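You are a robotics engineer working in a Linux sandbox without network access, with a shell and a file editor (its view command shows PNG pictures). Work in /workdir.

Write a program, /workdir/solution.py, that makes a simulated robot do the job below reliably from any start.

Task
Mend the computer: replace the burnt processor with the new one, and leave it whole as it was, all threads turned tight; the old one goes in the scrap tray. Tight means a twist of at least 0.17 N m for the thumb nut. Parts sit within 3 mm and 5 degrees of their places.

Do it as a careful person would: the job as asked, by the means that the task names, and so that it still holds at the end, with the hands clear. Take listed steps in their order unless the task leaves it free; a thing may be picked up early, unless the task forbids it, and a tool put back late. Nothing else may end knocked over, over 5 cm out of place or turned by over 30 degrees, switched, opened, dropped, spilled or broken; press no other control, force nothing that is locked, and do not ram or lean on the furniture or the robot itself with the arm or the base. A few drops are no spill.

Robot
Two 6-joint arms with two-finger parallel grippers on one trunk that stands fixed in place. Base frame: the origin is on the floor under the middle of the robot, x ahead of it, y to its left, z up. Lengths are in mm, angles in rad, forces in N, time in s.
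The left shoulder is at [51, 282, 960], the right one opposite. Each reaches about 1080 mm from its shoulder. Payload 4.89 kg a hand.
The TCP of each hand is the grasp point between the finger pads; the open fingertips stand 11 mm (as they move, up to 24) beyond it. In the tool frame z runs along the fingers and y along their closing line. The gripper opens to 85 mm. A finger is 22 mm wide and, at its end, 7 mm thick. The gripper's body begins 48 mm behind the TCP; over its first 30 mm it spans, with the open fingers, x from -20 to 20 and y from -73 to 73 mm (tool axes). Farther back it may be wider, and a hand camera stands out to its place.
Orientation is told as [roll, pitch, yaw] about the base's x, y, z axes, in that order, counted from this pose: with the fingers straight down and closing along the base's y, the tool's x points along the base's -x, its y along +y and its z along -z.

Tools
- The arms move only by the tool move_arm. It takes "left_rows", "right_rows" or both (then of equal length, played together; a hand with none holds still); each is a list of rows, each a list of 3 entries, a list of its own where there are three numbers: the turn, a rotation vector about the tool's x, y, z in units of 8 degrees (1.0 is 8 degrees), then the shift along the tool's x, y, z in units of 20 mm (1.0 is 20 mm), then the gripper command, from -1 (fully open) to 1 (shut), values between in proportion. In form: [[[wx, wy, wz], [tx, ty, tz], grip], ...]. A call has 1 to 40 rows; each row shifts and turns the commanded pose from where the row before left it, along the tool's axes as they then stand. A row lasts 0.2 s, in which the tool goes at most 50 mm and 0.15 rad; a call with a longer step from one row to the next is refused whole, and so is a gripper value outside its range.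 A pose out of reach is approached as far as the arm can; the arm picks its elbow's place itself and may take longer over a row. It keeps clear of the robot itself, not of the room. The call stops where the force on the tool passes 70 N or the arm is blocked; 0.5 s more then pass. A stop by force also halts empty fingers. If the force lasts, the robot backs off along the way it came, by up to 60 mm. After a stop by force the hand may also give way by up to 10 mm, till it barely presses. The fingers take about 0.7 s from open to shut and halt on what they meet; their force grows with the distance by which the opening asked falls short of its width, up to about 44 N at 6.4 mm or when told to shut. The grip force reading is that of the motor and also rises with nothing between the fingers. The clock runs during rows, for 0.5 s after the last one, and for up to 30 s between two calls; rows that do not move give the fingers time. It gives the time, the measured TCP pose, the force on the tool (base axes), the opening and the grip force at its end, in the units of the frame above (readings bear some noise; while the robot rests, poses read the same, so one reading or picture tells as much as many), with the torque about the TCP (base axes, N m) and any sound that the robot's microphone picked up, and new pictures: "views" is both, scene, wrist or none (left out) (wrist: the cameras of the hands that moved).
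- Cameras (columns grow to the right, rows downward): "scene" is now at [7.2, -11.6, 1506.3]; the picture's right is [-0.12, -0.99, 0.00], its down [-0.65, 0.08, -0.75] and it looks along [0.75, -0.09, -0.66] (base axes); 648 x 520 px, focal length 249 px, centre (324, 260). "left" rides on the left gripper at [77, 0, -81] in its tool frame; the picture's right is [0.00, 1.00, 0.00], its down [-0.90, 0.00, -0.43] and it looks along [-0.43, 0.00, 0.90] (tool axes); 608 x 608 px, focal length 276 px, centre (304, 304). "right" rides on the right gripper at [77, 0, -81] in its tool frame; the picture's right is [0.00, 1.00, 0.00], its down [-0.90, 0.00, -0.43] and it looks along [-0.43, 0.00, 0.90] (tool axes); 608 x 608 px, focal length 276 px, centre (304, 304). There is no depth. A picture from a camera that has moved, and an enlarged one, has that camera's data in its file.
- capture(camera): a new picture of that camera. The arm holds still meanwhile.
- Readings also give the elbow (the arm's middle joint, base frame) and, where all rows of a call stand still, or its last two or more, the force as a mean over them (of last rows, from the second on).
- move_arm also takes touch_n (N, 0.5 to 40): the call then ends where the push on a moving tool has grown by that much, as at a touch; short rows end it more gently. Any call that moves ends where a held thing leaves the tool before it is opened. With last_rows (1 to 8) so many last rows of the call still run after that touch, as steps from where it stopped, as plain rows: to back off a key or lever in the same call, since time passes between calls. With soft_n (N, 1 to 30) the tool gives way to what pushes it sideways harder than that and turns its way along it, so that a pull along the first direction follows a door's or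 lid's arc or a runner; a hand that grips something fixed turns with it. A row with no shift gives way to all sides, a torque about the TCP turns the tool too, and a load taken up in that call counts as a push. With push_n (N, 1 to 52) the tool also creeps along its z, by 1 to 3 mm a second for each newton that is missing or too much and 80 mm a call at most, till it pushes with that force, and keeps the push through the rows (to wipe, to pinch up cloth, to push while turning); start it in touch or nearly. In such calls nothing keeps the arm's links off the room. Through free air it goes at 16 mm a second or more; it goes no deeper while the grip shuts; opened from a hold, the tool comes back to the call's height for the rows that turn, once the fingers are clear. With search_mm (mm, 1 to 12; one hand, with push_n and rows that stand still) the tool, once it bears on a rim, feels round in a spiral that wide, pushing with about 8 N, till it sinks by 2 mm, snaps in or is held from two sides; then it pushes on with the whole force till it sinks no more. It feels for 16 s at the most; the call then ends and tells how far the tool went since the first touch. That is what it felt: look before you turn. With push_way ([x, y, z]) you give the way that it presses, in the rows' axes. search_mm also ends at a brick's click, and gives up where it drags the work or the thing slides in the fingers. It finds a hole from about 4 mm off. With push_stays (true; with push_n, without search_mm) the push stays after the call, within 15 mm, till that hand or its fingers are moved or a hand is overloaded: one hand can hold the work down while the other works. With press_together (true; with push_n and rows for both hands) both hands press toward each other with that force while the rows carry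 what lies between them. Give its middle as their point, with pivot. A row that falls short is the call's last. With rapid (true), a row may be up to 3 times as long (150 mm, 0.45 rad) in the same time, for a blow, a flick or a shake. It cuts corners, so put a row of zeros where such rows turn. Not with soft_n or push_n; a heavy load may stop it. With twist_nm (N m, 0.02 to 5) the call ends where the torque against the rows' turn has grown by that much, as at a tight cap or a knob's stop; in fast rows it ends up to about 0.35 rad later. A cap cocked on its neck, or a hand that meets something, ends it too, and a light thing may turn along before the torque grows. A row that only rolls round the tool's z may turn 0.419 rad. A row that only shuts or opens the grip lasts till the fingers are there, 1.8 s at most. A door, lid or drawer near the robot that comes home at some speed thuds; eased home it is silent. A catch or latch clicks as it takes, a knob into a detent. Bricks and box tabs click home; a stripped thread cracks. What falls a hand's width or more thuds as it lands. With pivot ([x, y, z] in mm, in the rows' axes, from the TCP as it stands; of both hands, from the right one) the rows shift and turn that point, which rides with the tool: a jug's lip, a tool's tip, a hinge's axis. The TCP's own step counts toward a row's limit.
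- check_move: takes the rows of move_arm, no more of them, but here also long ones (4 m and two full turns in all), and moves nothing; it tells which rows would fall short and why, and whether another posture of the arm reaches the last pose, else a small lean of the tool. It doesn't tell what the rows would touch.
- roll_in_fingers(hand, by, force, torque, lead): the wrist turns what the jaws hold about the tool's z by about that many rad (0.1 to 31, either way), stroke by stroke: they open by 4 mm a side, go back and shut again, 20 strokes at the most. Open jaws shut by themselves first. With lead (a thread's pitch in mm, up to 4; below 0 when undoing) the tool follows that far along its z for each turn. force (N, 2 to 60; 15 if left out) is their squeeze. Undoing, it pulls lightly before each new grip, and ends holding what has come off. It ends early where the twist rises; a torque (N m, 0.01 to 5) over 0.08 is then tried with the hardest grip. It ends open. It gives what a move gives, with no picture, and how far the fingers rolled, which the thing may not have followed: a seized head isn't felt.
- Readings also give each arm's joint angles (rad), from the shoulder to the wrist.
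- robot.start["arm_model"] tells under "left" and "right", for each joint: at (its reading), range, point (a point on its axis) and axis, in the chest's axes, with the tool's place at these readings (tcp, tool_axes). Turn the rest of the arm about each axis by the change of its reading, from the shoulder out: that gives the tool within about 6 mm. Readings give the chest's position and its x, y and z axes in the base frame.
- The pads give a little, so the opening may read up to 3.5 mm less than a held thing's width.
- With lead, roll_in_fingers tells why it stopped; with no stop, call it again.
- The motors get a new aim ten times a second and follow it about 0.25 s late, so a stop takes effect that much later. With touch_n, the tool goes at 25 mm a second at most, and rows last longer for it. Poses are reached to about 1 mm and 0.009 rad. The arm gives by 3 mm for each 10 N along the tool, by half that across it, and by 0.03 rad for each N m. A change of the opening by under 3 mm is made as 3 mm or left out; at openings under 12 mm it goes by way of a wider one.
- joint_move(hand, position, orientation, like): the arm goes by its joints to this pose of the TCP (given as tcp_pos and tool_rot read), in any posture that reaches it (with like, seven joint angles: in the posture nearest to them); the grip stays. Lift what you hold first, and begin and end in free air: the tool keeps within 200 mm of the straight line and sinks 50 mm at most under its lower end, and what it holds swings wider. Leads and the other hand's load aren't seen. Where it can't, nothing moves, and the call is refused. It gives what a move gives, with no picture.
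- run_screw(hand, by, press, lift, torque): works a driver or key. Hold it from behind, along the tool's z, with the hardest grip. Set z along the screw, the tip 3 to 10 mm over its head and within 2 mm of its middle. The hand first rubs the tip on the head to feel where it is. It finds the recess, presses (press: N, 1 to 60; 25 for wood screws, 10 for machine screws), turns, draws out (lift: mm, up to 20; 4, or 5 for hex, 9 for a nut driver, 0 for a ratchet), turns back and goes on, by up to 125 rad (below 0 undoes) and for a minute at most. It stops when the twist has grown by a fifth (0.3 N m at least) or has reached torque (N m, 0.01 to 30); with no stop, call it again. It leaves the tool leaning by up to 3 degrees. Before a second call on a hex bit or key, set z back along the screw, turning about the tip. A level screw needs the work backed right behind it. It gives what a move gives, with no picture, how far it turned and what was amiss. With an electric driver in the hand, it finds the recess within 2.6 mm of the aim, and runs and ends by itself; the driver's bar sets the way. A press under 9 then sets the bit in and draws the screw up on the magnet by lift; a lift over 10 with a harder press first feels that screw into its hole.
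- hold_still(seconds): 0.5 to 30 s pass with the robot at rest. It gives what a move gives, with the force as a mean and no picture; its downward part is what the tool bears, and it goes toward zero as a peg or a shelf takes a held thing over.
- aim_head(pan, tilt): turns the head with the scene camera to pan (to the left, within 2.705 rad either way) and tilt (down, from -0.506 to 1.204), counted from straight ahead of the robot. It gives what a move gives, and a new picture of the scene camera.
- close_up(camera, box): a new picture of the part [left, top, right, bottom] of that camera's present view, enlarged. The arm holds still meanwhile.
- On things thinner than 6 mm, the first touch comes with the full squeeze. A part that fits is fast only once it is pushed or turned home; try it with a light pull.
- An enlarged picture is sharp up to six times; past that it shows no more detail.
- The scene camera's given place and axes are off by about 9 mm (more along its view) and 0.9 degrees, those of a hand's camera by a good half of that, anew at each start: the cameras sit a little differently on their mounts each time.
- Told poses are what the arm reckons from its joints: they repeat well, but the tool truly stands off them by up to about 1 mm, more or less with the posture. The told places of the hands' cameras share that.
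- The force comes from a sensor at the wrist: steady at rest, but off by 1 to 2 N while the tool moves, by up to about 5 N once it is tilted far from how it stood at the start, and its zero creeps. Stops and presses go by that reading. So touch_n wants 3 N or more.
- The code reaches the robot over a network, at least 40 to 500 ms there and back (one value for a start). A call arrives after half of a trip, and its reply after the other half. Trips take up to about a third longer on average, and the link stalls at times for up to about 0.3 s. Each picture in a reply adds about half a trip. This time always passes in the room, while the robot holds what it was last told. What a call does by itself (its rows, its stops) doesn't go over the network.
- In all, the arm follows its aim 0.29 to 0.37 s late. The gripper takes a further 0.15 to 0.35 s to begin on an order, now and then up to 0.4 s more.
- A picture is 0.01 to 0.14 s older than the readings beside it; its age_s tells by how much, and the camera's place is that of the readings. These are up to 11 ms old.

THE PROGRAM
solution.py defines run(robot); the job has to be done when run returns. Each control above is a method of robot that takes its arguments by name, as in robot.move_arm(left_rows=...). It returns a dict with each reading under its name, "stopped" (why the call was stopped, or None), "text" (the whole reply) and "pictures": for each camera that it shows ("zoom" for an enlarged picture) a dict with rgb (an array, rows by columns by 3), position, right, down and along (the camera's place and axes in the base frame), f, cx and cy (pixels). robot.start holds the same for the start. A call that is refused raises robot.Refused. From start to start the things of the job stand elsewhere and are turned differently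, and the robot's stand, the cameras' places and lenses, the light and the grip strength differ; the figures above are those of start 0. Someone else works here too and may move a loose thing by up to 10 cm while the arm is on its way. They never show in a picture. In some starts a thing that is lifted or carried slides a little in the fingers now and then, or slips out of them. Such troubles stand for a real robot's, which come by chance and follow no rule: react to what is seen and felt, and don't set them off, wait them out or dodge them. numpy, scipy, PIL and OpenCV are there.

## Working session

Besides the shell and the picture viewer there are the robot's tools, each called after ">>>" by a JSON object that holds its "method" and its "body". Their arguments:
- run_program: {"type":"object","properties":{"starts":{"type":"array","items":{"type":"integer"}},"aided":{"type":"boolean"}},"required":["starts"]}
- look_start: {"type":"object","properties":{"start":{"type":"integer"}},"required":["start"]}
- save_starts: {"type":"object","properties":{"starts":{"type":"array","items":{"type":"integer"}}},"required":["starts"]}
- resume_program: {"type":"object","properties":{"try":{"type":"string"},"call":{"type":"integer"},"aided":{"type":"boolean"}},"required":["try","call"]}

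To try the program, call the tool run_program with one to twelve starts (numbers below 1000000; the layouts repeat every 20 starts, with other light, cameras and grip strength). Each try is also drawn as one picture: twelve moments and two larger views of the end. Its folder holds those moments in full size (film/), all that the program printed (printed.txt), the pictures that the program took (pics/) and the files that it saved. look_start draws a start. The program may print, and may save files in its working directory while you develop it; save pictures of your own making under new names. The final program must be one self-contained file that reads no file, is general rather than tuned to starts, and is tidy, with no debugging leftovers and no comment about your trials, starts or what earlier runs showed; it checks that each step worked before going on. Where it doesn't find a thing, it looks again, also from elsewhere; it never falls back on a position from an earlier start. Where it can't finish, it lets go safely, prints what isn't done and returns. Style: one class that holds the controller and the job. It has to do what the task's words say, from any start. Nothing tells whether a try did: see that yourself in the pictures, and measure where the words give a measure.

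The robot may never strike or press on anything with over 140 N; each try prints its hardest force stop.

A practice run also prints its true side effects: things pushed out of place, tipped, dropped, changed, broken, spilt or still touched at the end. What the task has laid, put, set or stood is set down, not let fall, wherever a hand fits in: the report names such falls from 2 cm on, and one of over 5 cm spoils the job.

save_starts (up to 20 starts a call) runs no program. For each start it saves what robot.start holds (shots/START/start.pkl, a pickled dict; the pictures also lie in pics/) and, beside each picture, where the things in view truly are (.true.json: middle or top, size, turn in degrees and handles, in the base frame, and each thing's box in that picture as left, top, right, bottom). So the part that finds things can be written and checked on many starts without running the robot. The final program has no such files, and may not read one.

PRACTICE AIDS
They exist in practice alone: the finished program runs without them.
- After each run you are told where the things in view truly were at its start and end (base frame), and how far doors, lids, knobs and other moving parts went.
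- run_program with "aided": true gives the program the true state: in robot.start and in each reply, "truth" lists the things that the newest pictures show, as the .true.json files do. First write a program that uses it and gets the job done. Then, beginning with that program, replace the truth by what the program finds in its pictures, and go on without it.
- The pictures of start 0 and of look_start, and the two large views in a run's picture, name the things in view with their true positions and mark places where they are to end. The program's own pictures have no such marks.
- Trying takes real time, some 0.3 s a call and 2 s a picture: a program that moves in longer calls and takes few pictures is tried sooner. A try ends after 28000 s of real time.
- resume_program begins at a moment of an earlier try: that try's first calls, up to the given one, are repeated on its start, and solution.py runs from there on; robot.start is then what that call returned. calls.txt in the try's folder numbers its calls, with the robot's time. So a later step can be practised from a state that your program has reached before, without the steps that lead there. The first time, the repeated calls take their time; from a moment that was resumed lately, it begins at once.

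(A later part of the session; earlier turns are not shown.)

```bash
cd /workdir; sed -n 420,900p dev/main.py
```

```text
                np.array([points[..., 2] - top for _, _, top in boxes]))

    def crowding(self, pose, thing):
        """How many obstacles the hand, open for the thing, would touch or nearly touch at a pose."""
        points = carried(pose, self.hand_points(2 * thing.kind.size[0] + SPREAD))
        return np.clip(1 - np.maximum(*self.distances(points, thing)).min(1) / 6, 0, 1).sum()

    def lift_needed(self, poses, floor):
        """How much higher each pose has to be for the hand and its load to pass over everything."""
        points = self.hand_points(self.gap())
        if self.load:
            points = np.r_[points, carried(self.hold, self.hull(self.load.kind))]
        points = np.array([carried(pose, points) for pose in poses])
        level, over = self.distances(points)
        lack = np.where(level < 20, 12 - over, 0).max((0, 2))
        return np.maximum(np.maximum(lack, floor - points[..., 2].min(1)), 0)

    def travel(self, goal):
        """Rise, pass over what lies between and come down to the goal; gives whether it got there."""
        self.anchor()
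        path = self.between(self.aimed(), goal, 28)
        far = norm((goal - path[0])[:2, 3]) > 25 or norm(lean_of(goal) - lean_of(path[0])) > 0.5
        own = np.array([pose[2, 3] for pose in path])
        heights = own + self.lift_needed(path, 45 if far else 0)
        heights = np.minimum(np.maximum.accumulate(heights), np.maximum.accumulate(heights[::-1])[::-1])
        index = np.arange(len(path))
        heights = (heights - 22 * abs(index[:, None] - index)).max(1)
        path = [raised(pose, lift) for pose, lift in zip(path, heights - own)]
        stop = heights[0] - own[0] > 1 and self.line(path[0], 20)
        stop = stop or self.follow(path[1:])
        if not stop and heights[-1] - own[-1] > 1:
            stop = self.line(goal, 5, touch_n=6)
        return not stop

    def withdraw(self):
        self.travel(self.base[self.hand] @ flat((540, 430 * SIDES[self.hand], 1030)))

    def use(self, hand):
        if hand != self.hand:
            self.withdraw()
            self.hand = hand

    # ---------------------------------------------------------------- seeing

    @staticmethod
    def view_of(picture):
        axes = np.column_stack([picture[key] for key in ('right', 'down', 'along')])
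        return SimpleNamespace(rgb=np.asarray(picture['rgb'], np.float32), f=picture['f'],
                               centre=np.array([picture['cx'], picture['cy']], float),
                               pose=frame(picture['position'], Rotation.from_matrix(axes).as_rotvec()))

    def placed(self, picture):
        """The view in a picture by the hand in use, with the camera's pose in the mat's frame."""
        view, (before, after) = self.view_of(picture), self.sight[self.hand]
        view.told, view.pose = view.pose, before @ view.pose @ after
        return view

    def capture(self):
        return self.placed(self.robot.capture(camera=self.hand)['pictures'][self.hand])

    def close_up(self, kind, pose, margin):
        """An enlarged picture, by the hand in use, of the place where a part should be."""
        lens = self.lens[self.hand]
        lens.pose = self.where() @ self.mount[self.hand]
        corners = list(product(*((-h - margin, h + margin) for h in kind.size[:2]), (0, kind.size[2])))
        spots = self.pixels(lens, carried(pose, corners))
        width = min(lens.rgb.shape[:2])
        side = int(np.clip(np.ptp(spots, axis=0).max(), width / 6, width))
        left, top = np.clip((spots.min(0) + spots.max(0) - side) / 2, 0, width - side).astype(int).tolist()
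        reply = self.robot.close_up(camera=self.hand, box=[left, top, left + side, top + side])
        return self.placed(reply['pictures']['zoom'])

    @staticmethod
    def pixels(view, points):
        local = (points - view.pose[:3, 3]) @ view.pose[:3, :3]
        return view.centre + view.f * local[..., :2] / np.maximum(local[..., 2:], 1.0)

    @staticmethod
    def on_plane(view, pixels, z):
        rays = np.c_[(pixels - view.centre) / view.f, np.ones(len(pixels))] @ view.pose[:3, :3].T
        return view.pose[:3, 3] + rays * (z - view.pose[2, 3]) / np.minimum(rays[:, 2:], -1e-3)

    @staticmethod
    def sample(view, pixels):
        where = (pixels.reshape(len(pixels), -1, 2) - 0.5).astype(np.float32)
        values = cv2.remap(view.rgb, where, None, cv2.INTER_LINEAR, borderMode=cv2.BORDER_REPLICATE)
        return values.reshape(pixels.shape[:-1] + (3,))

    @staticmethod
    def is_blue(rgb):
        red, green, blue = np.moveaxis(rgb, -1, 0)
        return (blue - red > 0.2 * blue) & (blue > 1.1 * green) & (blue > 50)

    @staticmethod
    def peaks(profiles, steps):
        """Where along each profile it is highest, between its samples, and how high it is there."""
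        inner = profiles[:, 1:-1]
        summits = np.where((inner >= profiles[:, :-2]) & (inner > profiles[:, 2:]), inner, 0)
        index, rows = summits.argmax(1), np.arange(len(profiles))
        before, top, after = (profiles[rows, index + k] for k in range(3))
        shift = np.clip(0.5 * (before - after) / (before - 2 * top + after - 1e-9), -1, 1)
        return steps[index + 1] + shift * (steps[1] - steps[0]), summits[rows, index]

    def tint(self, view, pose, points):
        return np.median(self.sample(view, self.pixels(view, carried(pose, points))), axis=0) + 1

    @staticmethod
    def outline(view, kind, pose):
        """The points of the edges that the camera sees, and their directions, in the part's frame."""
        to_eye = carried(inv(pose), view.pose[:3, 3]) - kind.edges[:, 0]
        along, one, other = np.einsum('nij,nj->in', kind.edges[:, 1:], to_eye) / norm(to_eye, axis=1)
        seen = ((one * other < 0) | (np.minimum(one, other) > 1.1)) & (abs(along) < 0.75)
        return kind.edges[seen, 0], kind.edges[seen, 1]

    def match(self, view, kind, variants, span, cell):
        """Slide each pose variant over a level square. Gives (score, pose) pairs, best first."""
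        eye, top = view.pose[:3, 3], np.median(kind.edges[kind.edges[:, 2, 2] > -1, 0, 2])
        plane = np.median([pose[2, 3] for pose in variants]) + top
        drawings = []
        for pose in variants:
            points, ways = self.outline(view, kind, pose)
            some = slice(None, None, 1 + len(points) // 160)
            ends = (self.on_plane(view, self.pixels(view, carried(pose, p[some])), plane)[:, :2]
                    for p in (points, points + ways))
            drawings.append(tuple(ends))
        steps = int(span / cell)
        drawn = np.concatenate([points for points, _ in drawings])
        corner = drawn.min(0) - (steps + 1) * cell
        count = ((drawn.max(0) - corner) / cell).astype(int) + steps + 3
        x, y = corner[:, None, None] + np.indices(count) * cell
        blur = 0.4 * cell * view.f / (eye[2] - plane)
        smooth = SimpleNamespace(rgb=cv2.GaussianBlur(view.rgb, (0, 0), blur))
        image = self.sample(smooth, self.pixels(view, np.dstack([x, y, 0 * x + plane])))
        dx, dy = (cv2.Sobel(image, -1, *order) / 8 for order in ((0, 1), (1, 0)))
        xx, yy, xy = (cv2.GaussianBlur((a * b).sum(2), (0, 0), 0.8)
                      for a, b in ((dx, dx), (dy, dy), (dx, dy)))
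        angles = np.arange(16, dtype=np.float32)[:, None, None] * np.float32(np.pi / 8)
        fits = ((yy - xx) * np.cos(angles) - 2 * xy * np.sin(angles)) / (xx + yy + 80)
        windows = sliding_window_view(fits, (2 * steps + 1,) * 2, axis=(1, 2))
        found = []
        for pose, (points, ahead) in zip(variants, drawings):
            row, column = np.round((points - corner) / cell).astype(int).T - steps
            way = np.round(np.arctan2(*(ahead - points).T[::-1]) * 16 / np.pi).astype(int) % 16
            scores = windows[way, row, column].mean(0)
            for _ in range(2):
                peak = np.array(np.unravel_index(scores.argmax(), scores.shape))
                shift = (peak - steps) * cell * (eye[2] - pose[2, 3] - top) / (eye[2] - plane)
                found.append((scores.max(), flat((*shift, 0)) @ pose))
                scores[tuple(map(slice, np.maximum(peak - 8, 0), peak + 9))] = 0
        return sorted(found, key=first, reverse=True)

    def trace(self, view, kind, pose, reach):
        """Look for each edge point up to reach mm across its edge."""
        points, ways = self.outline(view, kind, pose)
        spots = self.pixels(view, carried(pose, points))
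        along = self.pixels(view, carried(pose, points + ways)) - spots
        along /= norm(along, axis=1, keepdims=True) + 1e-9
        across = along[:, ::-1] * (1, -1)
        scale = view.f / norm(carried(pose, points).mean(0) - view.pose[:3, 3])
        sharpness = max(1.0, 0.16 * scale)
        steps = np.arange(-1, 1.001, 0.5 / (reach * scale + 3)) * (reach * scale + 3)
        strip = (spots[:, None, None] + across[:, None, None] * steps[:, None, None]
                 + along[:, None, None] * np.linspace(-0.6, 0.6, 5)[:, None] * scale)
        slope = gaussian_filter1d(self.sample(view, strip).mean(2), 2 * sharpness, 1, order=1)
        contrast = norm(slope, axis=2) * 5 * sharpness
        nearness = np.exp(-0.5 * (steps / (reach * scale)) ** 2)
        offset, strength = self.peaks(np.sqrt(contrast) * nearness, steps)
        inside = ((spots > 6) & (spots < np.array(view.rgb.shape[1::-1]) - 6)).all(1)
        good = inside & (strength ** 2 > 12)
        return SimpleNamespace(view=view, points=points[good], across=across[good] / scale,
                               spots=(spots + across * offset[:, None])[good], slack=max(0.35, 0.5 / scale),
                               tried=max(inside.sum(), 0.6 * len(points)))

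    def misses(self, trace, pose):
        spots = self.pixels(trace.view, carried(pose, trace.points))
        return ((spots - trace.spots) * trace.across).sum(1)

    def fit(self, views, kind, pose, free=LEVEL_AXES, reaches=(2.0, 1.0, 0.6)):
        """Adjust the free axes of the pose (x, y, z and the turns about them) to the edges seen.

        Gives the pose and, for the worst view, the share of the edges that lie where it says.
        """
        free = [axis for axis in free if axis != 5 or kind.period]
        units = np.array([1, 1, 1, 0.02, 0.02, 0.02])

        def moved(values):
            change = np.zeros(6)
            change[free] = values
            return pose @ frame(*np.split(change * units, 2))

        def errors(values):
            trial = moved(values)
            return np.concatenate([self.misses(trace, trial) for trace in traces] + [0.02 * values])

        for reach in reaches:
            traces = [self.trace(view, kind, pose, reach) for view in views]
            pose = moved(least_squares(errors, np.zeros(len(free)), loss='cauchy',
                                       f_scale=reach / 4, max_nfev=15).x)
        return pose, min((abs(self.misses(t, pose)) < t.slack).sum() / t.tried for t in traces)

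    def judged(self, views, kind, pose):
        """A sighting with the support of its worst view, each view being allowed a small shift."""
        fits = [self.fit([view], kind, pose, (0, 1), (1.0, 0.6)) for view in views]
        return sighting(kind, pose, min(share * (norm((own - pose)[:3, 3]) < 1.4) for own, share in fits), views)

    def refine(self, views, kind, pose):
        """Fit a pose: flat and on a known level, unless the views clearly show it otherwise."""
        upright = flat(pose[:3, 3], yaw_of(pose))
        if kind in (BOARD, SOCKET):
            return self.judged(views, kind, self.fit(views, kind, raised(upright, -pose[2, 3]))[0])
        floating = self.fit(views, kind, upright, UPRIGHT_AXES)[0]
        leaning = self.fit(views, kind, pose, ALL_AXES)[0]
        poses = [floating] + [leaning] * int(norm(lean_of(leaning)) > 0.06)
        for start, slack in ((floating, 1.5),) if len(views) > 1 else ((floating, 3.0), (upright, 3.0)):
            step = min(kind.levels - start[2, 3], key=abs)
            if abs(step) < slack:
                poses.append(self.fit(views, kind, raised(start, step))[0])
        return likeliest(self.judged(views, kind, pose) for pose in poses)[0]

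    def ranged(self, seen, view):
        """The pose on a sighting's line of sight that a second view bears out best."""
        def agreement(pose):
            trace = self.trace(view, seen.kind, pose, 1.0)
            return (abs(self.misses(trace, pose)) < 0.7).sum() / trace.tried

        if seen.odds == seen.support:
            return seen.pose
        ray = (seen.views[0].pose - seen.pose)[:3, 3]
        return max((flat(ray * rise / ray[2]) @ seen.pose for rise in np.arange(-12, 13, 1.5)), key=agreement)

    def turned_to_mark(self, view, kind, pose):
        """The pose, turned by quarters till the yellow mark is where it belongs; None if unclear."""
        turned = [pose @ flat(yaw=quarters * np.pi / 2) for quarters in range(4)]
        tints = np.array([self.tint(view, option, MARKS[kind.name]) for option in turned])
        yellowness = (tints[:, :2].min(1) - tints[:, 2]) / tints.max(1)
        return turned[yellowness.argmax()] if np.diff(np.sort(yellowness))[-1] > 0.2 else None

    def has_colours(self, thing, view, kind, pose):
        def tint(rows):
            return self.tint(view, body, np.array(rows)[:, 0])

        body = pose @ kind.body
        eye = carried(inv(body), view.pose[:3, 3])
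        facing = eye[2] / norm(eye)
        if kind.name == 'chip':
            border, lid = (tint(oblong(half, half, z * (facing > 0), corner=8)) for half, z in ((18.2, 2), (14, 6)))
            if abs(facing) < 0.3:
                return True
            if thing is self.new:
                metal = lid[0] > 1.3 * border[0] and np.ptp(lid) < 0.35 * lid.max()
                return border[1] > border[0] and metal == (facing > 0)
            return border[0] > border[1]
        if kind.name == 'fan':
            z = 12 * (facing > 0)
            hub, casing = tint(ring(5, z)), tint(ring(24.3, z))
            return (np.ptp(casing) < 0.3 * casing.max() + 15
                    and (abs(facing) < 0.2 or (hub.sum() > 1.15 * casing.sum()) == (facing > 0)))
        if kind.name == 'bar':
            red, green, _ = tint(oblong(4, 28, 6) if facing > 0.5 else oblong(0.5, 28, 3.5))
            return red > 1.1 * green
        if kind.name == 'nut':
            steel = tint(ring(8, 14.7) if facing > 0.5 else ring(9.5, 4.7) if facing < -0.5 else ring(5, 9.7))
            return np.ptp(steel) < 0.5 * steel.max()
        if kind is COOLER:
            red, _, blue = tint(ring(5.7, 38.2, at=(0, STUD)) + ring(5.7, 38.2, at=(0, -STUD)))
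            return red > 1.05 * blue
        if kind is TRAY:
            red, green, blue = tint(oblong(41, 48.5, 22, corner=12))
            return min(red, green) > 1.08 * blue and red > 0.85 * green
        return True

    def may_be(self, thing, seen):
        return (-15 < seen.pose[2, 3] < STUD_TOP + 15 and not self.is_other(thing, seen.pose)
                and all(self.has_colours(thing, view, seen.kind, seen.pose) for view in seen.views))

    def is_other(self, thing, pose):
        """Whether the thing's twin is known to be at this pose."""
        return any(other is not thing and other.kinds == thing.kinds and other.pose is not None
                   and norm((other.pose - pose)[:3, 3] * (1, 1, 0.3)) < 8 for other in self.things)

    def candidates(self, thing, view, kind, guess, heights, span, cell, leans=(0,)):
        """The likeliest poses round a guess, at any turn and at these heights and leans."""
        count = max(1, int(kind.period * norm(kind.size[:2]) / (2.2 * cell))) | 1
        yaws = yaw_of(guess) + kind.period * (np.arange(count) - count // 2) / count
        tips = [frame(turn=(*(lean * way), 0)) for lean in leans for way in circle(8 if lean else 1)]
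        turned = [flat(yaw=yaw) @ tip for yaw in yaws for tip in tips]
        variants = [flat((*guess[:2, 3], z)) @ pose for z in heights for pose in turned]
        poses = []
        for score, pose in self.match(view, kind, variants, span, cell):
            alike = sum(norm((pose - other)[:2, 3]) < 10 for other in poses)
            if score > 0.3 and len(poses) < 4 and alike < 3 and not self.is_other(thing, pose):
                poses.append(pose)
        return poses

    def best_fit(self, thing, view, kind, poses):
        """The best sighting, in a list, that the view bears out from one of these poses."""
        found = []
        for pose in poses:
            if norm(lean_of(pose)) > 0.1:
                pose = self.fit([view], kind, pose, ALL_AXES, (4.0, 2.0))[0]
            elif pose[2, 3] not in kind.levels:
                pose = self.fit([view], kind, pose, UPRIGHT_AXES, (2.0, 1.2))[0]
            seen = self.refine([view], kind, pose)
            if seen.support > 0.6 and self.may_be(thing, seen):
                found.append(seen)
                if seen.odds > 0.8:
                    break
        return likeliest(found)[:1]

    def recognise(self, thing, view, guess):
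        """The ways in which the thing may lie near the guess in a close view."""
        anywhere = np.arange(-7, STUD_TOP + 10, 12) if thing in self.parts else [0]
        stages = [[(guess.kind, [guess.pose[2, 3]], 14, 1.2 if thing is self.board else 0.7)],
                  [(thing.kind, anywhere, 32, 1.2)]]
        if thing.fallen:
            stages = [stages[0] + [(kind, (0, CIRCUIT_BOARD), 40, 1.0) for kind in thing.kinds],
                      [(kind, anywhere, 40, 1.2) for kind in thing.kinds],
                      [(kind, anywhere[1::2], 40, 1.5, (0.3, 0.6)) for kind in thing.kinds]]
        found = []
        for searches in stages:
            for kind, *search in searches:
                found += self.best_fit(thing, view, kind, self.candidates(thing, view, kind, guess.pose, *search))
            if any(seen.odds > 0.74 for seen in found):
                break
        for seen in found:
            if thing is self.new and seen.kind is CHIP:
                seen.pose = self.turned_to_mark(view, CHIP, seen.pose)
        return [seen for seen in found if seen.pose is not None]

    def vantage(self, point, distance, earlier=()):
        """Bring a hand camera to look down on a point, from another side than earlier views did."""
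        def bearing(camera):
            return (camera[:3, 3] - point) / norm(camera[:3, 3] - point)

        options = []
        for hand in [self.hand] if self.load else SIDES:
            toward = carried(self.base[hand], (60, 420 * SIDES[hand], 0))[:2] - point[:2]
            axis = np.array([-toward[1], toward[0], 0]) / norm(toward)
            stand_off = flat((77 - (0.12 if self.load else 0.28) * distance, 0, distance - 81))
            poses = [frame(point, lean * axis) @ flat(yaw=yaw) @ stand_off
                     for lean in (0, 0.2, 0.4, 0.6) for yaw in np.arange(8) * np.pi / 4]
            for pose, lift in zip(poses, self.lift_needed(poses, 70)):
                pose = raised(pose, lift)
                reach, winding = self.posture(hand, pose)
                parallax = min([0.4] + [norm(bearing(pose @ self.mount[hand]) - bearing(view.pose))
                                        for view in earlier])
                if reach > 5 and abs(winding) < WRIST_RANGE - 0.3:
                    options.append((60 * norm(lean_of(pose)) + 5 * abs(np.sin(2 * yaw_of(pose)))
                                    + self.effort(hand, pose) - 0.3 * min(reach, 70) - 120 * parallax,
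                                    hand, pose))
        if not options:
            return False
        _, hand, pose = min(options, key=first)
        self.use(hand)
        self.travel(pose)
        return True

    def confirm(self, thing, sightings, least):
        """Note how the thing lies, if one of these sightings has enough support; gives whether so."""
        for seen in likeliest(sightings)[:1]:
            if seen.support > least:
                thing.kind, thing.pose, thing.views = seen.kind, seen.pose, seen.views[-2:]
                thing.fallen &= seen.kind is not thing.kinds[0] or seen.odds < seen.support
                return True
        return False

    def is_still_there(self, thing):
        views = thing.views + [self.close_up(thing.kind, thing.pose, 6)]
        return self.confirm(thing, [self.refine(views, thing.kind, thing.pose)], 0.5)

    def inspect(self, thing, guess, looks=1):
        """Look closely at where the thing should be, till views from two sides agree on its pose."""
        taken, found = [], []
        while len(taken) < (5 if found else looks):
            middle = (25, -10, 16) if thing is self.board else (0, 0, guess.kind.size[2])
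            if not self.vantage(carried(guess.pose, middle), 260 if thing is self.board else 180, taken):
                break
            view = self.close_up(guess.kind, guess.pose, 45 if thing.fallen else 10 if found else 26)
            latest = self.recognise(thing, view, guess)
            pairs = [self.refine([seen.views[0], other], seen.kind, self.ranged(seen, other))
                     for seen, other in [*product(found, [view]), *product(latest, taken[-1:])]]
            if self.confirm(thing, [seen for seen in pairs if self.may_be(thing, seen)], 0.6):
                return True
            taken.append(view)
            found = likeliest(found + latest)[:6]
            guess = found[0] if found else guess
        return False

    def sightings(self, thing, view, yaw, leans):
        """Where and how in a wide picture the thing may lie."""
        middle = self.on_plane(view, view.centre[None] - (0, 0.35 * view.f), 0)[0]
        for kind, offset in product(thing.kinds if thing.fallen else [thing.kind],
                                    product((-100, 0, 100), repeat=2)):
            guess = flat(middle + (*offset, 0), yaw)
            low = thing not in self.parts or not self.is_on_board(guess, 60)
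            heights = (0,) if low else (0, 22, 45, 70)
            for pose in self.candidates(thing, view, kind, guess, heights, 54, 1.5, leans)[:2]:
                free = ALL_AXES if any(leans) else LEVEL_AXES if low else UPRIGHT_AXES
                seen = sighting(kind, *self.fit([view], kind, pose, free, (2.5, 1.5)), [view])
                if self.may_be(thing, seen):
                    yield seen

    def search(self, thing, views, yaw=0.0, leans=(0,)):
        """Look over wide pictures for the thing, and closely at what may be it, the likeliest first."""
        found, tried = [], []
        for count, view in enumerate(views):
            found += self.sightings(thing, view, yaw, leans)
            for seen in likeliest(found):
                if (seen.odds > max(0.85 - 0.04 * count, 0.5)
                        and all(norm((seen.pose - other)[:2, 3]) > 8 for other in tried)):
                    tried.append(seen.pose)
                    if self.inspect(thing, seen):
                        return True
        return False

    def locate(self, thing):
        """Find the thing where it was last, or else anywhere on and round the mat."""
        last = np.eye(4) if thing.pose is None else thing.pose
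        if self.search(thing, self.overviews) if thing.pose is None else self.inspect(thing, thing, 2):
            return
        print('Looking for the %s.' % thing.name)
        stations = [last[:2, 3]] + sorted(product((-150, 0, 150), range(-300, 301, 150)),
                                          key=lambda station: norm(station - last[:2, 3]))
        for distance, leans in ((290, (0,)), (220, (0,)), (220, (0.5,)))[:3 if thing in self.parts else 2]:
            views = (self.capture() for station in stations if self.vantage(np.r_[station, 0.0], distance))
            if self.search(thing, views, yaw_of(last), leans):
                return
            thing.fallen = thing in self.parts
        raise RuntimeError('the %s is nowhere to be seen' % thing.name)

    def is_on_board(self, pose, margin=0):
        return (self.board.pose is not None
                and abs(carried(inv(self.board.pose), pose[:3, 3])[:2] - (25, -10)).max() < 95 + margin)

    # ---------------------------------------------------------------- calibrating

    def blue_patches(self, view):
        """The pixels of the blue patches in a view, the largest first."""
        blue = self.is_blue(cv2.GaussianBlur(view.rgb, (0, 0), 1)).astype(np.uint8)
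        _, labels, stats, _ = cv2.connectedComponentsWithStats(blue)
        return [np.argwhere(labels == label)[:, ::-1] + 0.5
                for label in 1 + np.argsort(-stats[1:, cv2.CC_STAT_AREA])[:8]]

    def as_mat(self, view, patch, tolerance):
        """The pose in the base frame of a patch that has the mat's shape, or None."""
        eye = view.pose[:3, 3]
        points = self.on_plane(view, patch, eye[2] - 750)
        middle, sides, angle = cv2.minAreaRect(points[:, :2].astype(np.float32))
        scales = 2 * MAT / np.maximum(np.sort(sides), 1)
        if abs(scales[0] / scales[1] - 1) > tolerance or not 0.7 < scales[1] < 1.4:
            return None
        yaw = wrapped(np.radians(angle) + np.pi / 2 * (sides[0] > sides[1]), np.pi)
        return flat(eye + (np.r_[middle, eye[2] - 750] - eye) * scales[1], yaw)

    def find_mat(self):
        for pan, tilt in ((0, 0.75), (0.3, 0.65), (-0.3, 0.65), (0, 0.95), (0, 0.5)):
            wide = self.view_of(self.robot.aim_head(pan=pan, tilt=tilt)['pictures']['scene'])
            for patch in self.blue_patches(wide):
                if self.as_mat(wide, patch, 0.25) is None:
                    continue
                box = np.r_[np.maximum(patch.min(0) - 10, 0), np.minimum(patch.max(0) + 10, wide.rgb.shape[1::-1])]
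                close = self.view_of(self.robot.close_up(camera='scene', box=box.astype(int).tolist())['pictures']['zoom'])
                for part in self.blue_patches(close)[:1]:
                    mat = self.as_mat(close, part, 0.1)
                    if mat is not None:
                        return mat
        raise RuntimeError('the work mat is nowhere to be seen')

    def fix_on_grid(self, view):
        """Set the view's pose by the lines printed on the mat; gives whether they were clear."""
        lines = np.array([(x, y, 1, 0) for x in range(-100, 101, GRID) for y in np.arange(-262.5, 263, 12.5) if y % GRID]
                         + [(x, y, 0, 1) for y in range(-250, 251, GRID) for x in np.arange(-137.5, 138, 12.5) if x % GRID])
        points, normals = (np.c_[pair, np.zeros(len(lines))] for pair in (lines[:, :2], lines[:, 2:]))
        start = view.pose

        def errors(change):
            view.pose = start @ frame(change[:3], change[3:] / 200)
            misses = ((self.on_plane(view, spots, 0) - points[seen]) * normals[seen]).sum(1)
            return misses * 200 / norm(points[seen] - start[:3, 3], axis=1)

        for reach in (18, 8, 3, 2):
```

```bash
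cd /workdir; sed -n 900,1482p dev/main.py
```

```text
        for reach in (18, 8, 3, 2):
            steps = np.arange(-reach - 3, reach + 3.01, 0.25)
            strips = self.pixels(view, points[:, None, None] + normals[:, None, None] * steps[:, None, None]
                                 + normals[:, None, None, (1, 0, 2)] * np.arange(-5, 6)[:, None])
            colours = self.sample(view, strips)
            brightness = np.log(colours.mean(2)[..., :2].sum(-1) + 5)
            ridges = -gaussian_filter1d(brightness, 3, 1, order=2, mode='nearest')
            offsets, strength = self.peaks(ridges[:, 12:-12], steps[12:-12])
            seen = ((self.is_blue(colours).mean((1, 2)) > 0.97)
                    & ((strips > 0) & (strips < view.rgb.shape[1::-1])).all((1, 2, 3)))
            if seen.sum() < 40:
                return False
            seen &= strength > 0.5 * np.median(strength[seen])
            spots = self.pixels(view, (points + normals * offsets[:, None])[seen])
            change = np.zeros(6)
            for scale in (reach / 3, reach / 10):
                change = least_squares(errors, change, loss='cauchy', f_scale=scale).x
            misses = errors(change)
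            start = view.pose
        return np.percentile(abs(misses), 70) < 0.2

    @staticmethod
    def linked(told, views, before, after):
        """The fixed poses, near these, that turn told poses into those of the views; and the miss."""
        def adjusted(change):
            return (frame(change[:3], change[3:6] / 200) @ before,
                    after @ frame(change[6:9], change[9:] / 200))

        def errors(change):
            head, tail = adjusted(change)
            misses = [twist_of(inv(view.pose @ ahead) @ head @ pose @ tail @ ahead)
                      for pose, view in zip(told, views)]
            return np.r_[(np.array(misses) * (1, 1, 1, 150, 150, 150)).ravel(),
                         change[:6] / 400, change[6:] / 100]

        ahead = flat((0, 0, 200))
        best = least_squares(errors, np.zeros(12), loss='soft_l1', f_scale=0.3)
        return adjusted(best.x), np.percentile(abs(best.fun), 80)

    def calibrate(self, hand):
        """Learn from the mat's grid where this arm stands and how its camera sits on the hand.

        Gives the pictures taken for it.
        """
        self.use(hand)
        side, nominal, told, views = SIDES[hand], self.mount[hand], [], []
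        self.sight[hand] = self.base[hand], np.eye(4)
        self.travel(flat((-40, 150 * side, 190)))
        view = self.capture()
        for patch in self.blue_patches(view)[:1]:
            points = self.on_plane(view, patch, 0)[:, :2] * (-1, side)
            excess = (np.percentile(points, 99.9, axis=0) - MAT) * (-1, side)
            self.base[hand] = flat((*-excess, 0)) @ self.base[hand]
        rough = self.base[hand]
        self.sight[hand] = rough, np.eye(4)
        for (x, y, z), (roll, pitch), yaw in STANCES:
            pose = frame((x, y * side, z), (roll * side, pitch, 0)) @ flat(yaw=yaw * side)
            if self.spare(hand, raised(pose, -40)) > 0 and self.travel(pose):
                view = self.capture()
                if self.fix_on_grid(view):
                    told, views = told + [self.told(hand)], views + [view]
                    (self.base[hand], self.mount[hand]), _ = self.linked(told, views, rough, nominal)
                    self.sight[hand], miss = self.linked([v.told for v in views], views, rough, np.eye(4))
        if len(views) < 4 or miss > 0.8:
            raise RuntimeError('the %s camera could not be calibrated on the mat' % hand)
        return views

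    # ---------------------------------------------------------------- handling

    def place_of(self, thing):
        """Where a part belongs. The fan goes by the cooler, which has some play on the studs."""
        cooler, fan = self.stack[:2]
        if thing is fan and self.is_seated(cooler):
            return cooler.pose @ inv(cooler.home) @ fan.home
        return self.seat @ thing.home

    def is_seated(self, thing, tolerance=1.5):
        """Whether a part was last seen in its place in the computer; tolerance is for its height."""
        pose = inv(self.seat @ thing.home) @ thing.pose
        return (thing.kind is thing.kinds[0] and norm(pose[:2, 3]) < 2.4
                and (thing.kind is NUT or abs(yaw_of(pose)) < 0.065)
                and abs(carried(pose, self.hull(thing.kind, [0]))[:, 2]).max() < tolerance)

    def is_on_stud(self, thing):
        x, y, z = carried(inv(self.seat), thing.pose[:3, 3])
        return thing.kind is NUT and np.hypot(x, abs(y) - STUD) < 2.4 and NUT.level - 3 < z < STUD_TOP - 1.8

    def grasp(self, kind, yaw, tilt, inset=0.0):
        """The hand's pose in a part's frame; tilt is its turn about the closing line."""
        return (flat((0, inset, kind.tip + 11 * abs(np.sin(tilt))), yaw) @ frame(turn=(0, tilt, 0))
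                @ flat((0, 0, self.fingertips(2 * kind.size[0]))))

    def grasps(self, thing):
        """The grasps to carry a thing by, as it lies."""
        kind, seated = thing.kind, self.is_seated(thing, 8)
        yaws = np.arange(4) * np.pi / 2
        if not kind.period:
            yaws = np.arange(12) * np.pi / 6
        elif seated or kind.size[0] != kind.size[1]:
            yaws = yaws[1::2]
        grasps = [self.grasp(kind, *angles) for angles in product(yaws, [0] if seated else np.arange(-3, 4) * 0.15)]
        return [grasp for grasp in grasps if norm(lean_of(thing.pose @ grasp)) < 0.7]

    def rated(self, thing, pose, grasps):
        """Those grasps on a thing at this pose that a hand reaches, as (cost, hand, grasp), the best first."""
        options = []
        for grasp, hand in product(grasps, SIDES):
            holding = pose @ grasp
            spare = self.spare(hand, holding)
            if spare > 0:
                misses = sum((abs(holding[:3, 1] @ tried[:3, 1]) > 0.95) + (used == hand) * (holding[:3, 0] @ tried[:3, 0] > 0.99)
                             for used, tried in thing.missed)
                options.append((75 * (norm(lean_of(grasp)) + norm(lean_of(holding))) + self.effort(hand, holding)
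                                + 50 * self.crowding(holding, thing) + self.strain(spare) + 15 * misses, hand, grasp))
        return sorted(options, key=first)

    def turning_grasps(self, kind):
        return [self.grasp(kind, side * np.pi / 2, 0) for side in (-1, 1)] if kind.inset is None else [
            self.grasp(kind, np.pi / 2, STEEP, kind.inset)]

    def turning_cost(self, thing, pose):
        """How awkward it is to take hold of a fallen thing at this pose so as to turn it over."""
        return min([300] + [cost - 150 * norm(lean_of(grasp))
                            for cost, _, grasp in self.rated(thing, pose, self.turning_grasps(thing.kind))])

    def best_goal(self, thing, hand, hold, goals):
        """Of (cost, pose) goals for a thing held so, the best that the hand reaches, or None."""
        options = []
        for cost, goal in goals:
            pose = goal @ inv(hold)
            spare = self.spare(hand, pose)
            if spare > 0:
                options.append((cost + 2 * abs(self.posture(hand, pose)[1]) + self.strain(spare), goal))
        options = [(cost + 50 * self.crowding(goal @ inv(hold), thing), goal)
                   for cost, goal in sorted(options, key=first)[:10]]
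        return min(options, key=first, default=None)

    def plan(self, thing, goals, grasps):
        """The hand and grasp that serve best to bring the thing to one of the goals, or None."""
        options = []
        for cost, hand, grasp in self.rated(thing, thing.pose, grasps)[:24]:
            goal = self.best_goal(thing, hand, inv(grasp), goals)
            if goal is not None:
                options.append((cost + goal[0], hand, grasp))
        return min(options, key=first)[1:] if options else None

    def plan_fitting(self, part):
        """Plan to put a part in its place, by a grasp that is upright and closes across the line of the studs."""
        yaws = np.arange(8) * np.pi / 4 if part.kind is NUT else [0]
        return self.plan(part, [(0, self.place_of(part) @ flat(yaw=yaw)) for yaw in yaws],
                         [grasp for grasp in self.grasps(part) if grasp[2, 2] > 0.999
                          and (part.kind is NUT or abs((part.home @ grasp)[0, 1]) > 0.9)])

    def free_spots(self, thing):
        """Places on the mat with room round them, near the computer and in reach of both arms, with their costs."""
        kind, yaw = thing.kind, yaw_of(self.seat)
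        margin = SimpleNamespace(size=kind.size + (14, 14 if kind.size[1] < 22 else 6, 0))
        if kind is not thing.kinds[0]:
            margin.size[:2] = margin.size[:2].max()
        poses = [flat((x, y, 0), yaw) for x in range(-130, 131, 15) for y in range(-245, 246, 15)]
        points = np.array([carried(pose, self.hull(margin, [0])) for pose in poses])
        middles = points.mean(1)
        level, over = self.distances(points, thing)
        rooms = np.min([(level - 0.35 * np.maximum(-over, kind.size[2])).min((0, 2)),
                        (MAT - abs(points[..., :2])).min((1, 2)) + 12,
                        norm(points - self.stands[0][:3, 3], axis=2).min(1) - 60], axis=0)
        costs = (0.12 * norm(middles - self.seat[:3, 3], axis=1) + 0.004 * kind.size[2] * middles[:, 0]
                 - 5 * np.minimum(rooms, 6 if kind is thing.kinds[0] else 25))
        spots = []
        for side in (-1, 1):
            for k in [k for k in np.argsort(costs) if rooms[k] > -5 and middles[k, 1] * side > 0][:16:2]:
                shared = min(self.spare(hand, raised(poses[k], 30)) for hand in SIDES) > 10
                spots.append((costs[k] - 5 * shared, poses[k]))
        return spots

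    def free_places(self, thing):
        """Goals on the mat; for a thing that has fallen over, such as suit turning it up again."""
        kind, spots = thing.kind, self.free_spots(thing)
        if kind is not thing.kinds[0]:
            return [(cost + self.turning_cost(thing, pose @ flat(yaw=turn)), pose @ flat(yaw=turn))
                    for cost, pose in spots for turn in np.arange(8) * np.pi / 4]
        turns = (0, np.pi) + (np.pi / 2, -np.pi / 2) * int(kind.size[0] == kind.size[1])
        return [(cost + 20 * abs(turn), pose @ flat(yaw=turn)) for cost, pose in spots for turn in turns]

    def righting_places(self, thing):
        """Goals on the mat at which a fallen thing is turned toward upright."""
        turned = frame(turn=thing.kind.righting)
        corners = carried(turned, self.hull(thing.kind))
        turned[:3, 3] = -np.r_[corners.mean(0)[:2], corners[:, 2].min()]
        return [(cost, pose @ flat(yaw=turn) @ turned)
                for cost, pose in self.free_spots(thing) for turn in np.arange(8) * np.pi / 4]

    def tray_places(self):
        """Goals in the tray; the farther off it stands, the more the hand has to lean."""
        return [(100 * abs(lean) + 10 * abs(np.cos(yaw)),
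                 self.tray.pose @ flat((0, 0, TRAY_FLOOR + 20 * abs(np.sin(lean))), yaw)
                 @ frame(turn=(lean, 0, 0)))
                for yaw in np.arange(4) * np.pi / 2 for lean in np.linspace(-0.6, 0.6, 13)]

    def grip(self, thing, hand, grasp, winding=None):
        """Close the fingers on the thing after a last look at it; gives whether they have it."""
        kind = thing.kind
        width = 2 * kind.size[0]

        def grasping():
            pose = thing.pose @ grasp
            return pose if winding is None else self.wound(hand, pose, winding)

        self.use(hand)
        self.opening[hand] = width + SPREAD
        if self.travel(raised(grasping(), kind.size[2] - kind.tip + 14)) and self.is_still_there(thing):
            self.line_up(grasping())
            if self.lower(grasping()) < 2.5:
                self.fingers(0)
                if abs(self.gap() - width) < 2:
                    self.load, self.hold = thing, inv(self.where()) @ thing.pose
                    self.hold[1, 3], thing.missed = 0, []
                    return True
                self.fingers(width + SPREAD)
            thing.missed.append((hand, grasping()))
        return False

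    def release(self):
        thing, self.load = self.load, None
        thing.pose = self.where() @ self.hold
        self.fingers(2 * thing.kind.size[0] + SPREAD)

    def pick(self, thing, hand, grasp):
        """Take the thing up, off its thread or out of its guides; gives whether it is held."""
        threaded = self.is_on_stud(thing)
        if not self.grip(thing, hand, grasp, -WRIST_RANGE if threaded else None):
            return False
        stuck = threaded and not self.unscrew()
        if not stuck:
            guided = self.is_on_board(thing.pose)
            height = max(thing.kind.level + thing.kind.entry - thing.pose[2, 3], 0) * guided + 6
            stuck = self.line(raised(self.aimed(), height), 4, touch_n=PULL)
        if stuck and self.load:
            self.release()
        return self.load is not None

    def check_hold(self):
        """See how the load sits in the fingers now, as it may have slid or tipped in them."""
        def odds(option):
            hold, support = option
            tipped = norm((hold - self.hold)[:3, 2]) > 0.01
            return support - abs(hold - self.hold)[:3, 3] @ (0.05, 0.1, 0.01) - 0.12 * tipped

        kind = self.load.kind
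        view = self.close_up(kind, self.where() @ self.hold, 10)
        view.pose = self.mount[self.hand]
        pad = flat((0, 0, 6 - self.fingertips(self.gap())))
        slid = [pad @ frame((0, 0, drop), (0, pitch, 0)) @ inv(pad) @ self.hold
                for drop in np.arange(-12, 3, 2.0) for pitch in np.arange(-0.6, 0.61, 0.06)]
        starts = [self.hold] + [hold for _, hold in self.match(view, kind, slid, 12, 0.6)[:3]]
        hold, support = max((self.fit([view], kind, start, free) for start in starts
                             for free in (LEVEL_AXES, UPRIGHT_AXES, ALL_AXES)), key=odds)
        if support > 0.5:
            self.hold = hold

    def hover(self, goal, height):
        """Bring the load over a goal and see how it is held; gives whether it got there."""
        for _ in range(4):
            before = self.hold
            arrived = self.travel(raised(goal, height) @ inv(before))
            if self.load is None:
                break
            if arrived:
                self.check_hold()
                if abs(twist_of(inv(before) @ self.hold) * (1, 1, 1, 40, 40, 40)).max() < 2:
                    return True
        return False

    def touch_down(self, goal):
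        """Lower the load till it bears; gives how far over the goal that is."""
        pose, force = goal @ inv(self.hold), 7.0 if self.load.kind is COOLER else 4.5
        self.line_up(pose)
        return self.lower(raised(pose, -4), force) - 4 if self.load else np.inf

    def put_aside(self, places=None):
        """Set the load down on a free place of the mat; gives False if it was lost on the way."""
        thing, places = self.load, places or self.free_places
        goals = places(thing)
        for slack in (4.5, 4.5, 12, 25):
            choice = self.best_goal(thing, self.hand, self.hold, goals)
            if choice is None:
                break
            goal = choice[1]
            down = self.hover(goal, 17) and self.touch_down(goal) < slack - min(thing.kind.tip, 0)
            if self.load is None:
                return False
            if down:
                self.release()
                return True
            goals = [option for option in goals if norm((option[1] - goal)[:2, 3]) > 30]
            goals = goals or places(thing)
        raise RuntimeError('there is no free place for the %s' % thing.name)

    def feel_in(self, goal):
        """Feel round with a load that bears on the rim of its place; gives the height left."""
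        self.play([self.row()] * 2, push_n=5, search_mm=2.5)
        self.aim[self.hand] = self.told(self.hand)
        return (self.where() @ self.hold - goal)[2, 3]

    def insert(self):
        """Lower the load into its place in the computer; gives whether it got there."""
        thing = self.load
        kind = thing.kind
        depth = 7.5 if kind is NUT else 3.0 if kind is CHIP else 1.8
        narrow = kind in (NUT, CHIP)
        for attempt in range(3):
            if attempt == 1:
                self.follow_board()
            goal = self.place_of(thing)
            if kind is NUT:
                goal = goal @ flat(yaw=WRIST_RANGE - self.posture(self.hand, goal @ inv(self.hold))[1])
            if self.load is None or not self.hover(goal, kind.entry + 10):
                break
            if norm(lean_of(self.hold)) > (0.08 if narrow else 0.3) or narrow and abs(self.hold[0, 3]) > 1.5:
                break
            left = self.touch_down(goal)
            if self.load and depth <= left < kind.entry + 2:
                left = self.feel_in(goal)
            if self.load is None:
                break
            if -2.5 < left < depth:
                return True
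            self.line(raised(self.aimed(), kind.entry + 10 - left), 4, touch_n=2 * PULL)
        return False

    # ---------------------------------------------------------------- threads

    def comes_free(self):
        """Pull lightly at the nut in the fingers; gives whether it follows."""
        start = self.aimed()
        stop = self.line(raised(start, 5), 1.3, touch_n=6)
        if stop:
            self.line(start)
        return not stop

    def regrip(self, winding, rise):
        """Let go of the nut, wind the wrist back and take hold of it again."""
        nut, depth = self.load, self.hold[2, 3]
        self.release()
        self.line(raised(self.aimed(), rise))
        self.wind(winding)
        self.load, self.hold = nut, flat((0, 0, depth))
        self.fingers(0)

    def unscrew(self):
        """Turn the nut in the fingers off its stud, stroke by stroke; gives whether it came off."""
        for _ in range(12):
            self.wind(WRIST_RANGE)
            if self.load and (self.where() @ self.hold)[2, 3] > NUT.level + 3.5 and self.comes_free():
                return True
            if self.load:
                self.regrip(-WRIST_RANGE, PITCH * WRIST_RANGE / np.pi)
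            if self.load is None:
                break
        return False

    def run_down(self):
        """Turn the nut in the fingers down its stud till it bears, and let go of it."""
        engaged = False
        for _ in range(12):
            if not engaged:
                self.line(raised(self.aimed(), -1.2))
            if self.load is None or self.wind(-WRIST_RANGE, twist_nm=0.1):
                break
            if not engaged and self.comes_free():
                self.wind(WRIST_RANGE)
                self.lower(raised(self.aimed(), -8))
            elif self.load:
                self.regrip(WRIST_RANGE, -PITCH * WRIST_RANGE / np.pi * engaged)
                engaged = True
        if self.load:
            self.release()

    def twist_tight(self):
        """Turn the nut in the fingers on in small steps; gives the highest twist that it bore."""
        def torque():
            return self.state[self.hand + '_wrist_torque'][2]

        self.release()
        self.state = self.robot.hold_still(seconds=0.5)
        zero, twist, highest = torque(), 0.0, 0.0
        self.fingers(0)
        for _ in range(45):
            self.roll(-0.06)
            twist, before = torque() - zero, twist
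            highest = max(highest, (twist + before) / 2)
            if highest >= TWIST:
                break
        self.fingers(2 * NUT.size[0] + SPREAD)
        return highest

    # ---------------------------------------------------------------- the job

    def survey(self):
        for self.hand in SIDES:
            self.withdraw()
        self.base = dict.fromkeys(SIDES, inv(self.find_mat()))
        self.overviews = [view for pair in zip(self.calibrate('right'), self.calibrate('left'))
                          for view in pair]
        self.locate(self.board)
        self.seat = self.board.pose
        for part, y in zip(self.parts, (0, 0, 0, 0, 0, STUD, -STUD)):
            part.home = flat((0, y, part.kind.level))
            if part is not self.new:
                part.pose = self.seat @ part.home
        self.locate(self.new)
        self.stands.append(self.new.pose)
        self.locate(self.tray)

    def follow_board(self):
        """Look whether the mainboard still lies where it did, and take the seat along if not."""
        before = self.board.pose
        self.locate(self.board)
        motion = self.board.pose @ inv(before)
        if norm((motion @ self.seat - self.seat)[:2, 3]) > 1.0 or abs(yaw_of(motion)) > 0.015:
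            for part in self.parts:
                if self.is_seated(part, 60):
                    part.pose = motion @ part.pose
            self.seat = motion @ self.seat
        else:
            self.board.pose = before

    def check_on(self, part):
        """Locate a part; if it is not in its place in the computer as expected, the board too."""
        expected = self.is_seated(part, 60)
        self.locate(part)
        if expected and not self.is_seated(part):
            self.follow_board()
            self.locate(part)

    def shift_aside(self, part):
        plan = self.plan(part, self.free_places(part), self.grasps(part))
        if plan is None:
            raise RuntimeError('the %s is out of reach' % part.name)
        return self.pick(part, *plan) and self.put_aside()

    def turn_up(self, part):
        """Turn a fallen part a step toward upright, or first lay it where the hand has room for that."""
        kind = part.kind
        alike = np.arange(0, 2 * np.pi - 0.1, kind.period or np.pi / 12)
        part.pose = min((part.pose @ flat(yaw=yaw) for yaw in alike), key=lambda pose: self.turning_cost(part, pose))
        plan = (self.is_parked(part) and self.turning_cost(part, part.pose) < 45
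                and self.plan(part, self.righting_places(part), self.turning_grasps(kind)))
        if not plan:
            self.shift_aside(part)
        elif self.pick(part, *plan) and self.put_aside(self.righting_places):
            body = part.pose @ kind.body
            part.kind = max(part.kinds, key=lambda other: (body @ inv(other.body))[2, 2])
            part.pose = body @ inv(part.kind.body)

    def is_parked(self, part):
        """Whether a part lies flat on the mat, clear of the computer and the tray."""
        return (abs(carried(part.pose, self.hull(part.kind, [0]))[:, 2]).max() < 2.5
                and not self.is_on_board(part.pose, part.kind.size[:2].min())
                and norm((part.pose - self.tray.pose)[:2, 3]) > TRAY.size[1])

    def take_off(self, part):
        for _ in range(TRIES):
            self.check_on(part)
            if self.is_parked(part) or self.shift_aside(part):
                return
        raise RuntimeError('the %s could not be taken off' % part.name)

    def scrap(self):
        chip = self.burnt
        for _ in range(TRIES):
            self.locate(self.tray)
            self.check_on(chip)
            place = carried(inv(self.tray.pose), chip.pose[:3, 3])
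            if (abs(place[:2]) < TRAY.size[:2] - 15).all() and place[2] < TRAY_FLOOR + 6:
                return
            plan = self.plan(chip, self.tray_places(), self.grasps(chip))
            if plan is None:
                self.shift_aside(chip)
            elif self.pick(chip, *plan):
                self.into_tray()
        raise RuntimeError('the burnt processor could not be put in the tray')

    def into_tray(self):
        chip, tray = self.load, self.tray
        for attempt in range(3):
            if attempt and self.load:
                self.locate(tray)
            choice = self.load and self.best_goal(chip, self.hand, self.hold, self.tray_places())
            if (choice and self.hover(choice[1], TRAY.size[2] + 12) and self.is_still_there(tray)
                    and self.touch_down(choice[1]) < 10 and self.load):
                self.release()
        if self.load:
            self.put_aside()

    def read_socket(self):
        """Take the exact seat from the empty socket, and the processor's turn from its yellow mark."""
        socket = item('socket', SOCKET)
        for _ in range(3):
            for view in socket.views if self.inspect(socket, sighting(SOCKET, self.seat), 2) else ():
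                marked = self.turned_to_mark(view, SOCKET, socket.pose)
                if marked is not None:
                    self.seat = socket.pose
                    self.new.home = raised(inv(self.seat) @ marked, CHIP.level)
                    return
            self.follow_board()
        raise RuntimeError('the socket and its yellow mark could not be made out')

    def fit_in(self, part):
        resumed = False
        for _ in range(TRIES + 1):
            self.check_on(part)
            if self.is_seated(part):
                return
            plan = part.kind is part.kinds[0] and self.plan_fitting(part)
            if part.kind is not part.kinds[0]:
                self.turn_up(part)
            elif plan and part.kind is NUT and self.is_seated(part, NUT.entry - 2) and not resumed:
                resumed = self.grip(part, *plan, WRIST_RANGE)
                if resumed:
                    self.run_down()
            elif plan is None or norm(lean_of(part.pose)) > 0.1:
                self.shift_aside(part)
            elif self.pick(part, *plan):
                if not self.insert():
                    if self.load:
                        self.put_aside()
                elif part.kind is NUT:
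                    self.run_down()
                else:
                    self.release()
        raise RuntimeError('the %s could not be put in its place' % part.name)

    def tighten(self, nut):
        bears = True
        for _ in range(TRIES):
            self.fit_in(nut)
            plan = self.plan_fitting(nut)
            if plan and self.grip(nut, *plan, 2.2 if bears else WRIST_RANGE):
                if not bears:
                    self.run_down()
                elif self.twist_tight() > 1.25 * TIGHT:
                    return
                bears = not bears
        raise RuntimeError('the %s could not be turned tight' % nut.name)

    def clear(self):
        """Set down what is still held, and take the hand away."""
        try:
            if self.load:
                self.put_aside()
        except (RuntimeError, self.robot.Refused):
            if self.load:
                self.lower(raised(self.aimed(), -(self.where() @ self.hold)[2, 3] - 12))
            if self.load:
                self.release()
        self.withdraw()

    def steps(self):
        return ([('find the computer, the new processor and the tray', self.survey, ())]
                + [('take off the ' + part.name, self.take_off, (part,)) for part in self.stack[::-1]]
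                + [('scrap the burnt processor', self.scrap, ()),
                   ('read the mark of the socket', self.read_socket, ()),
                   ('fit the new processor', self.fit_in, (self.new,))]
                + [('put back the ' + part.name, self.fit_in, (part,)) for part in self.stack]
                + [('tighten the ' + nut.name, self.tighten, (nut,)) for nut in self.nuts]
                + [('see that the burnt processor is still in the tray', self.scrap, ())])

    def run(self):
        steps = self.steps()
        try:
            while steps:
                _, action, arguments = steps[0]
                action(*arguments)
                print('Done:', steps.pop(0)[0])
        except (RuntimeError, self.robot.Refused) as trouble:
            print('Stopped, as %s.' % trouble)
            print('Not done:', '; '.join(step[0] for step in steps))
        self.clear()


def run(robot):
    Job(robot).run()
```

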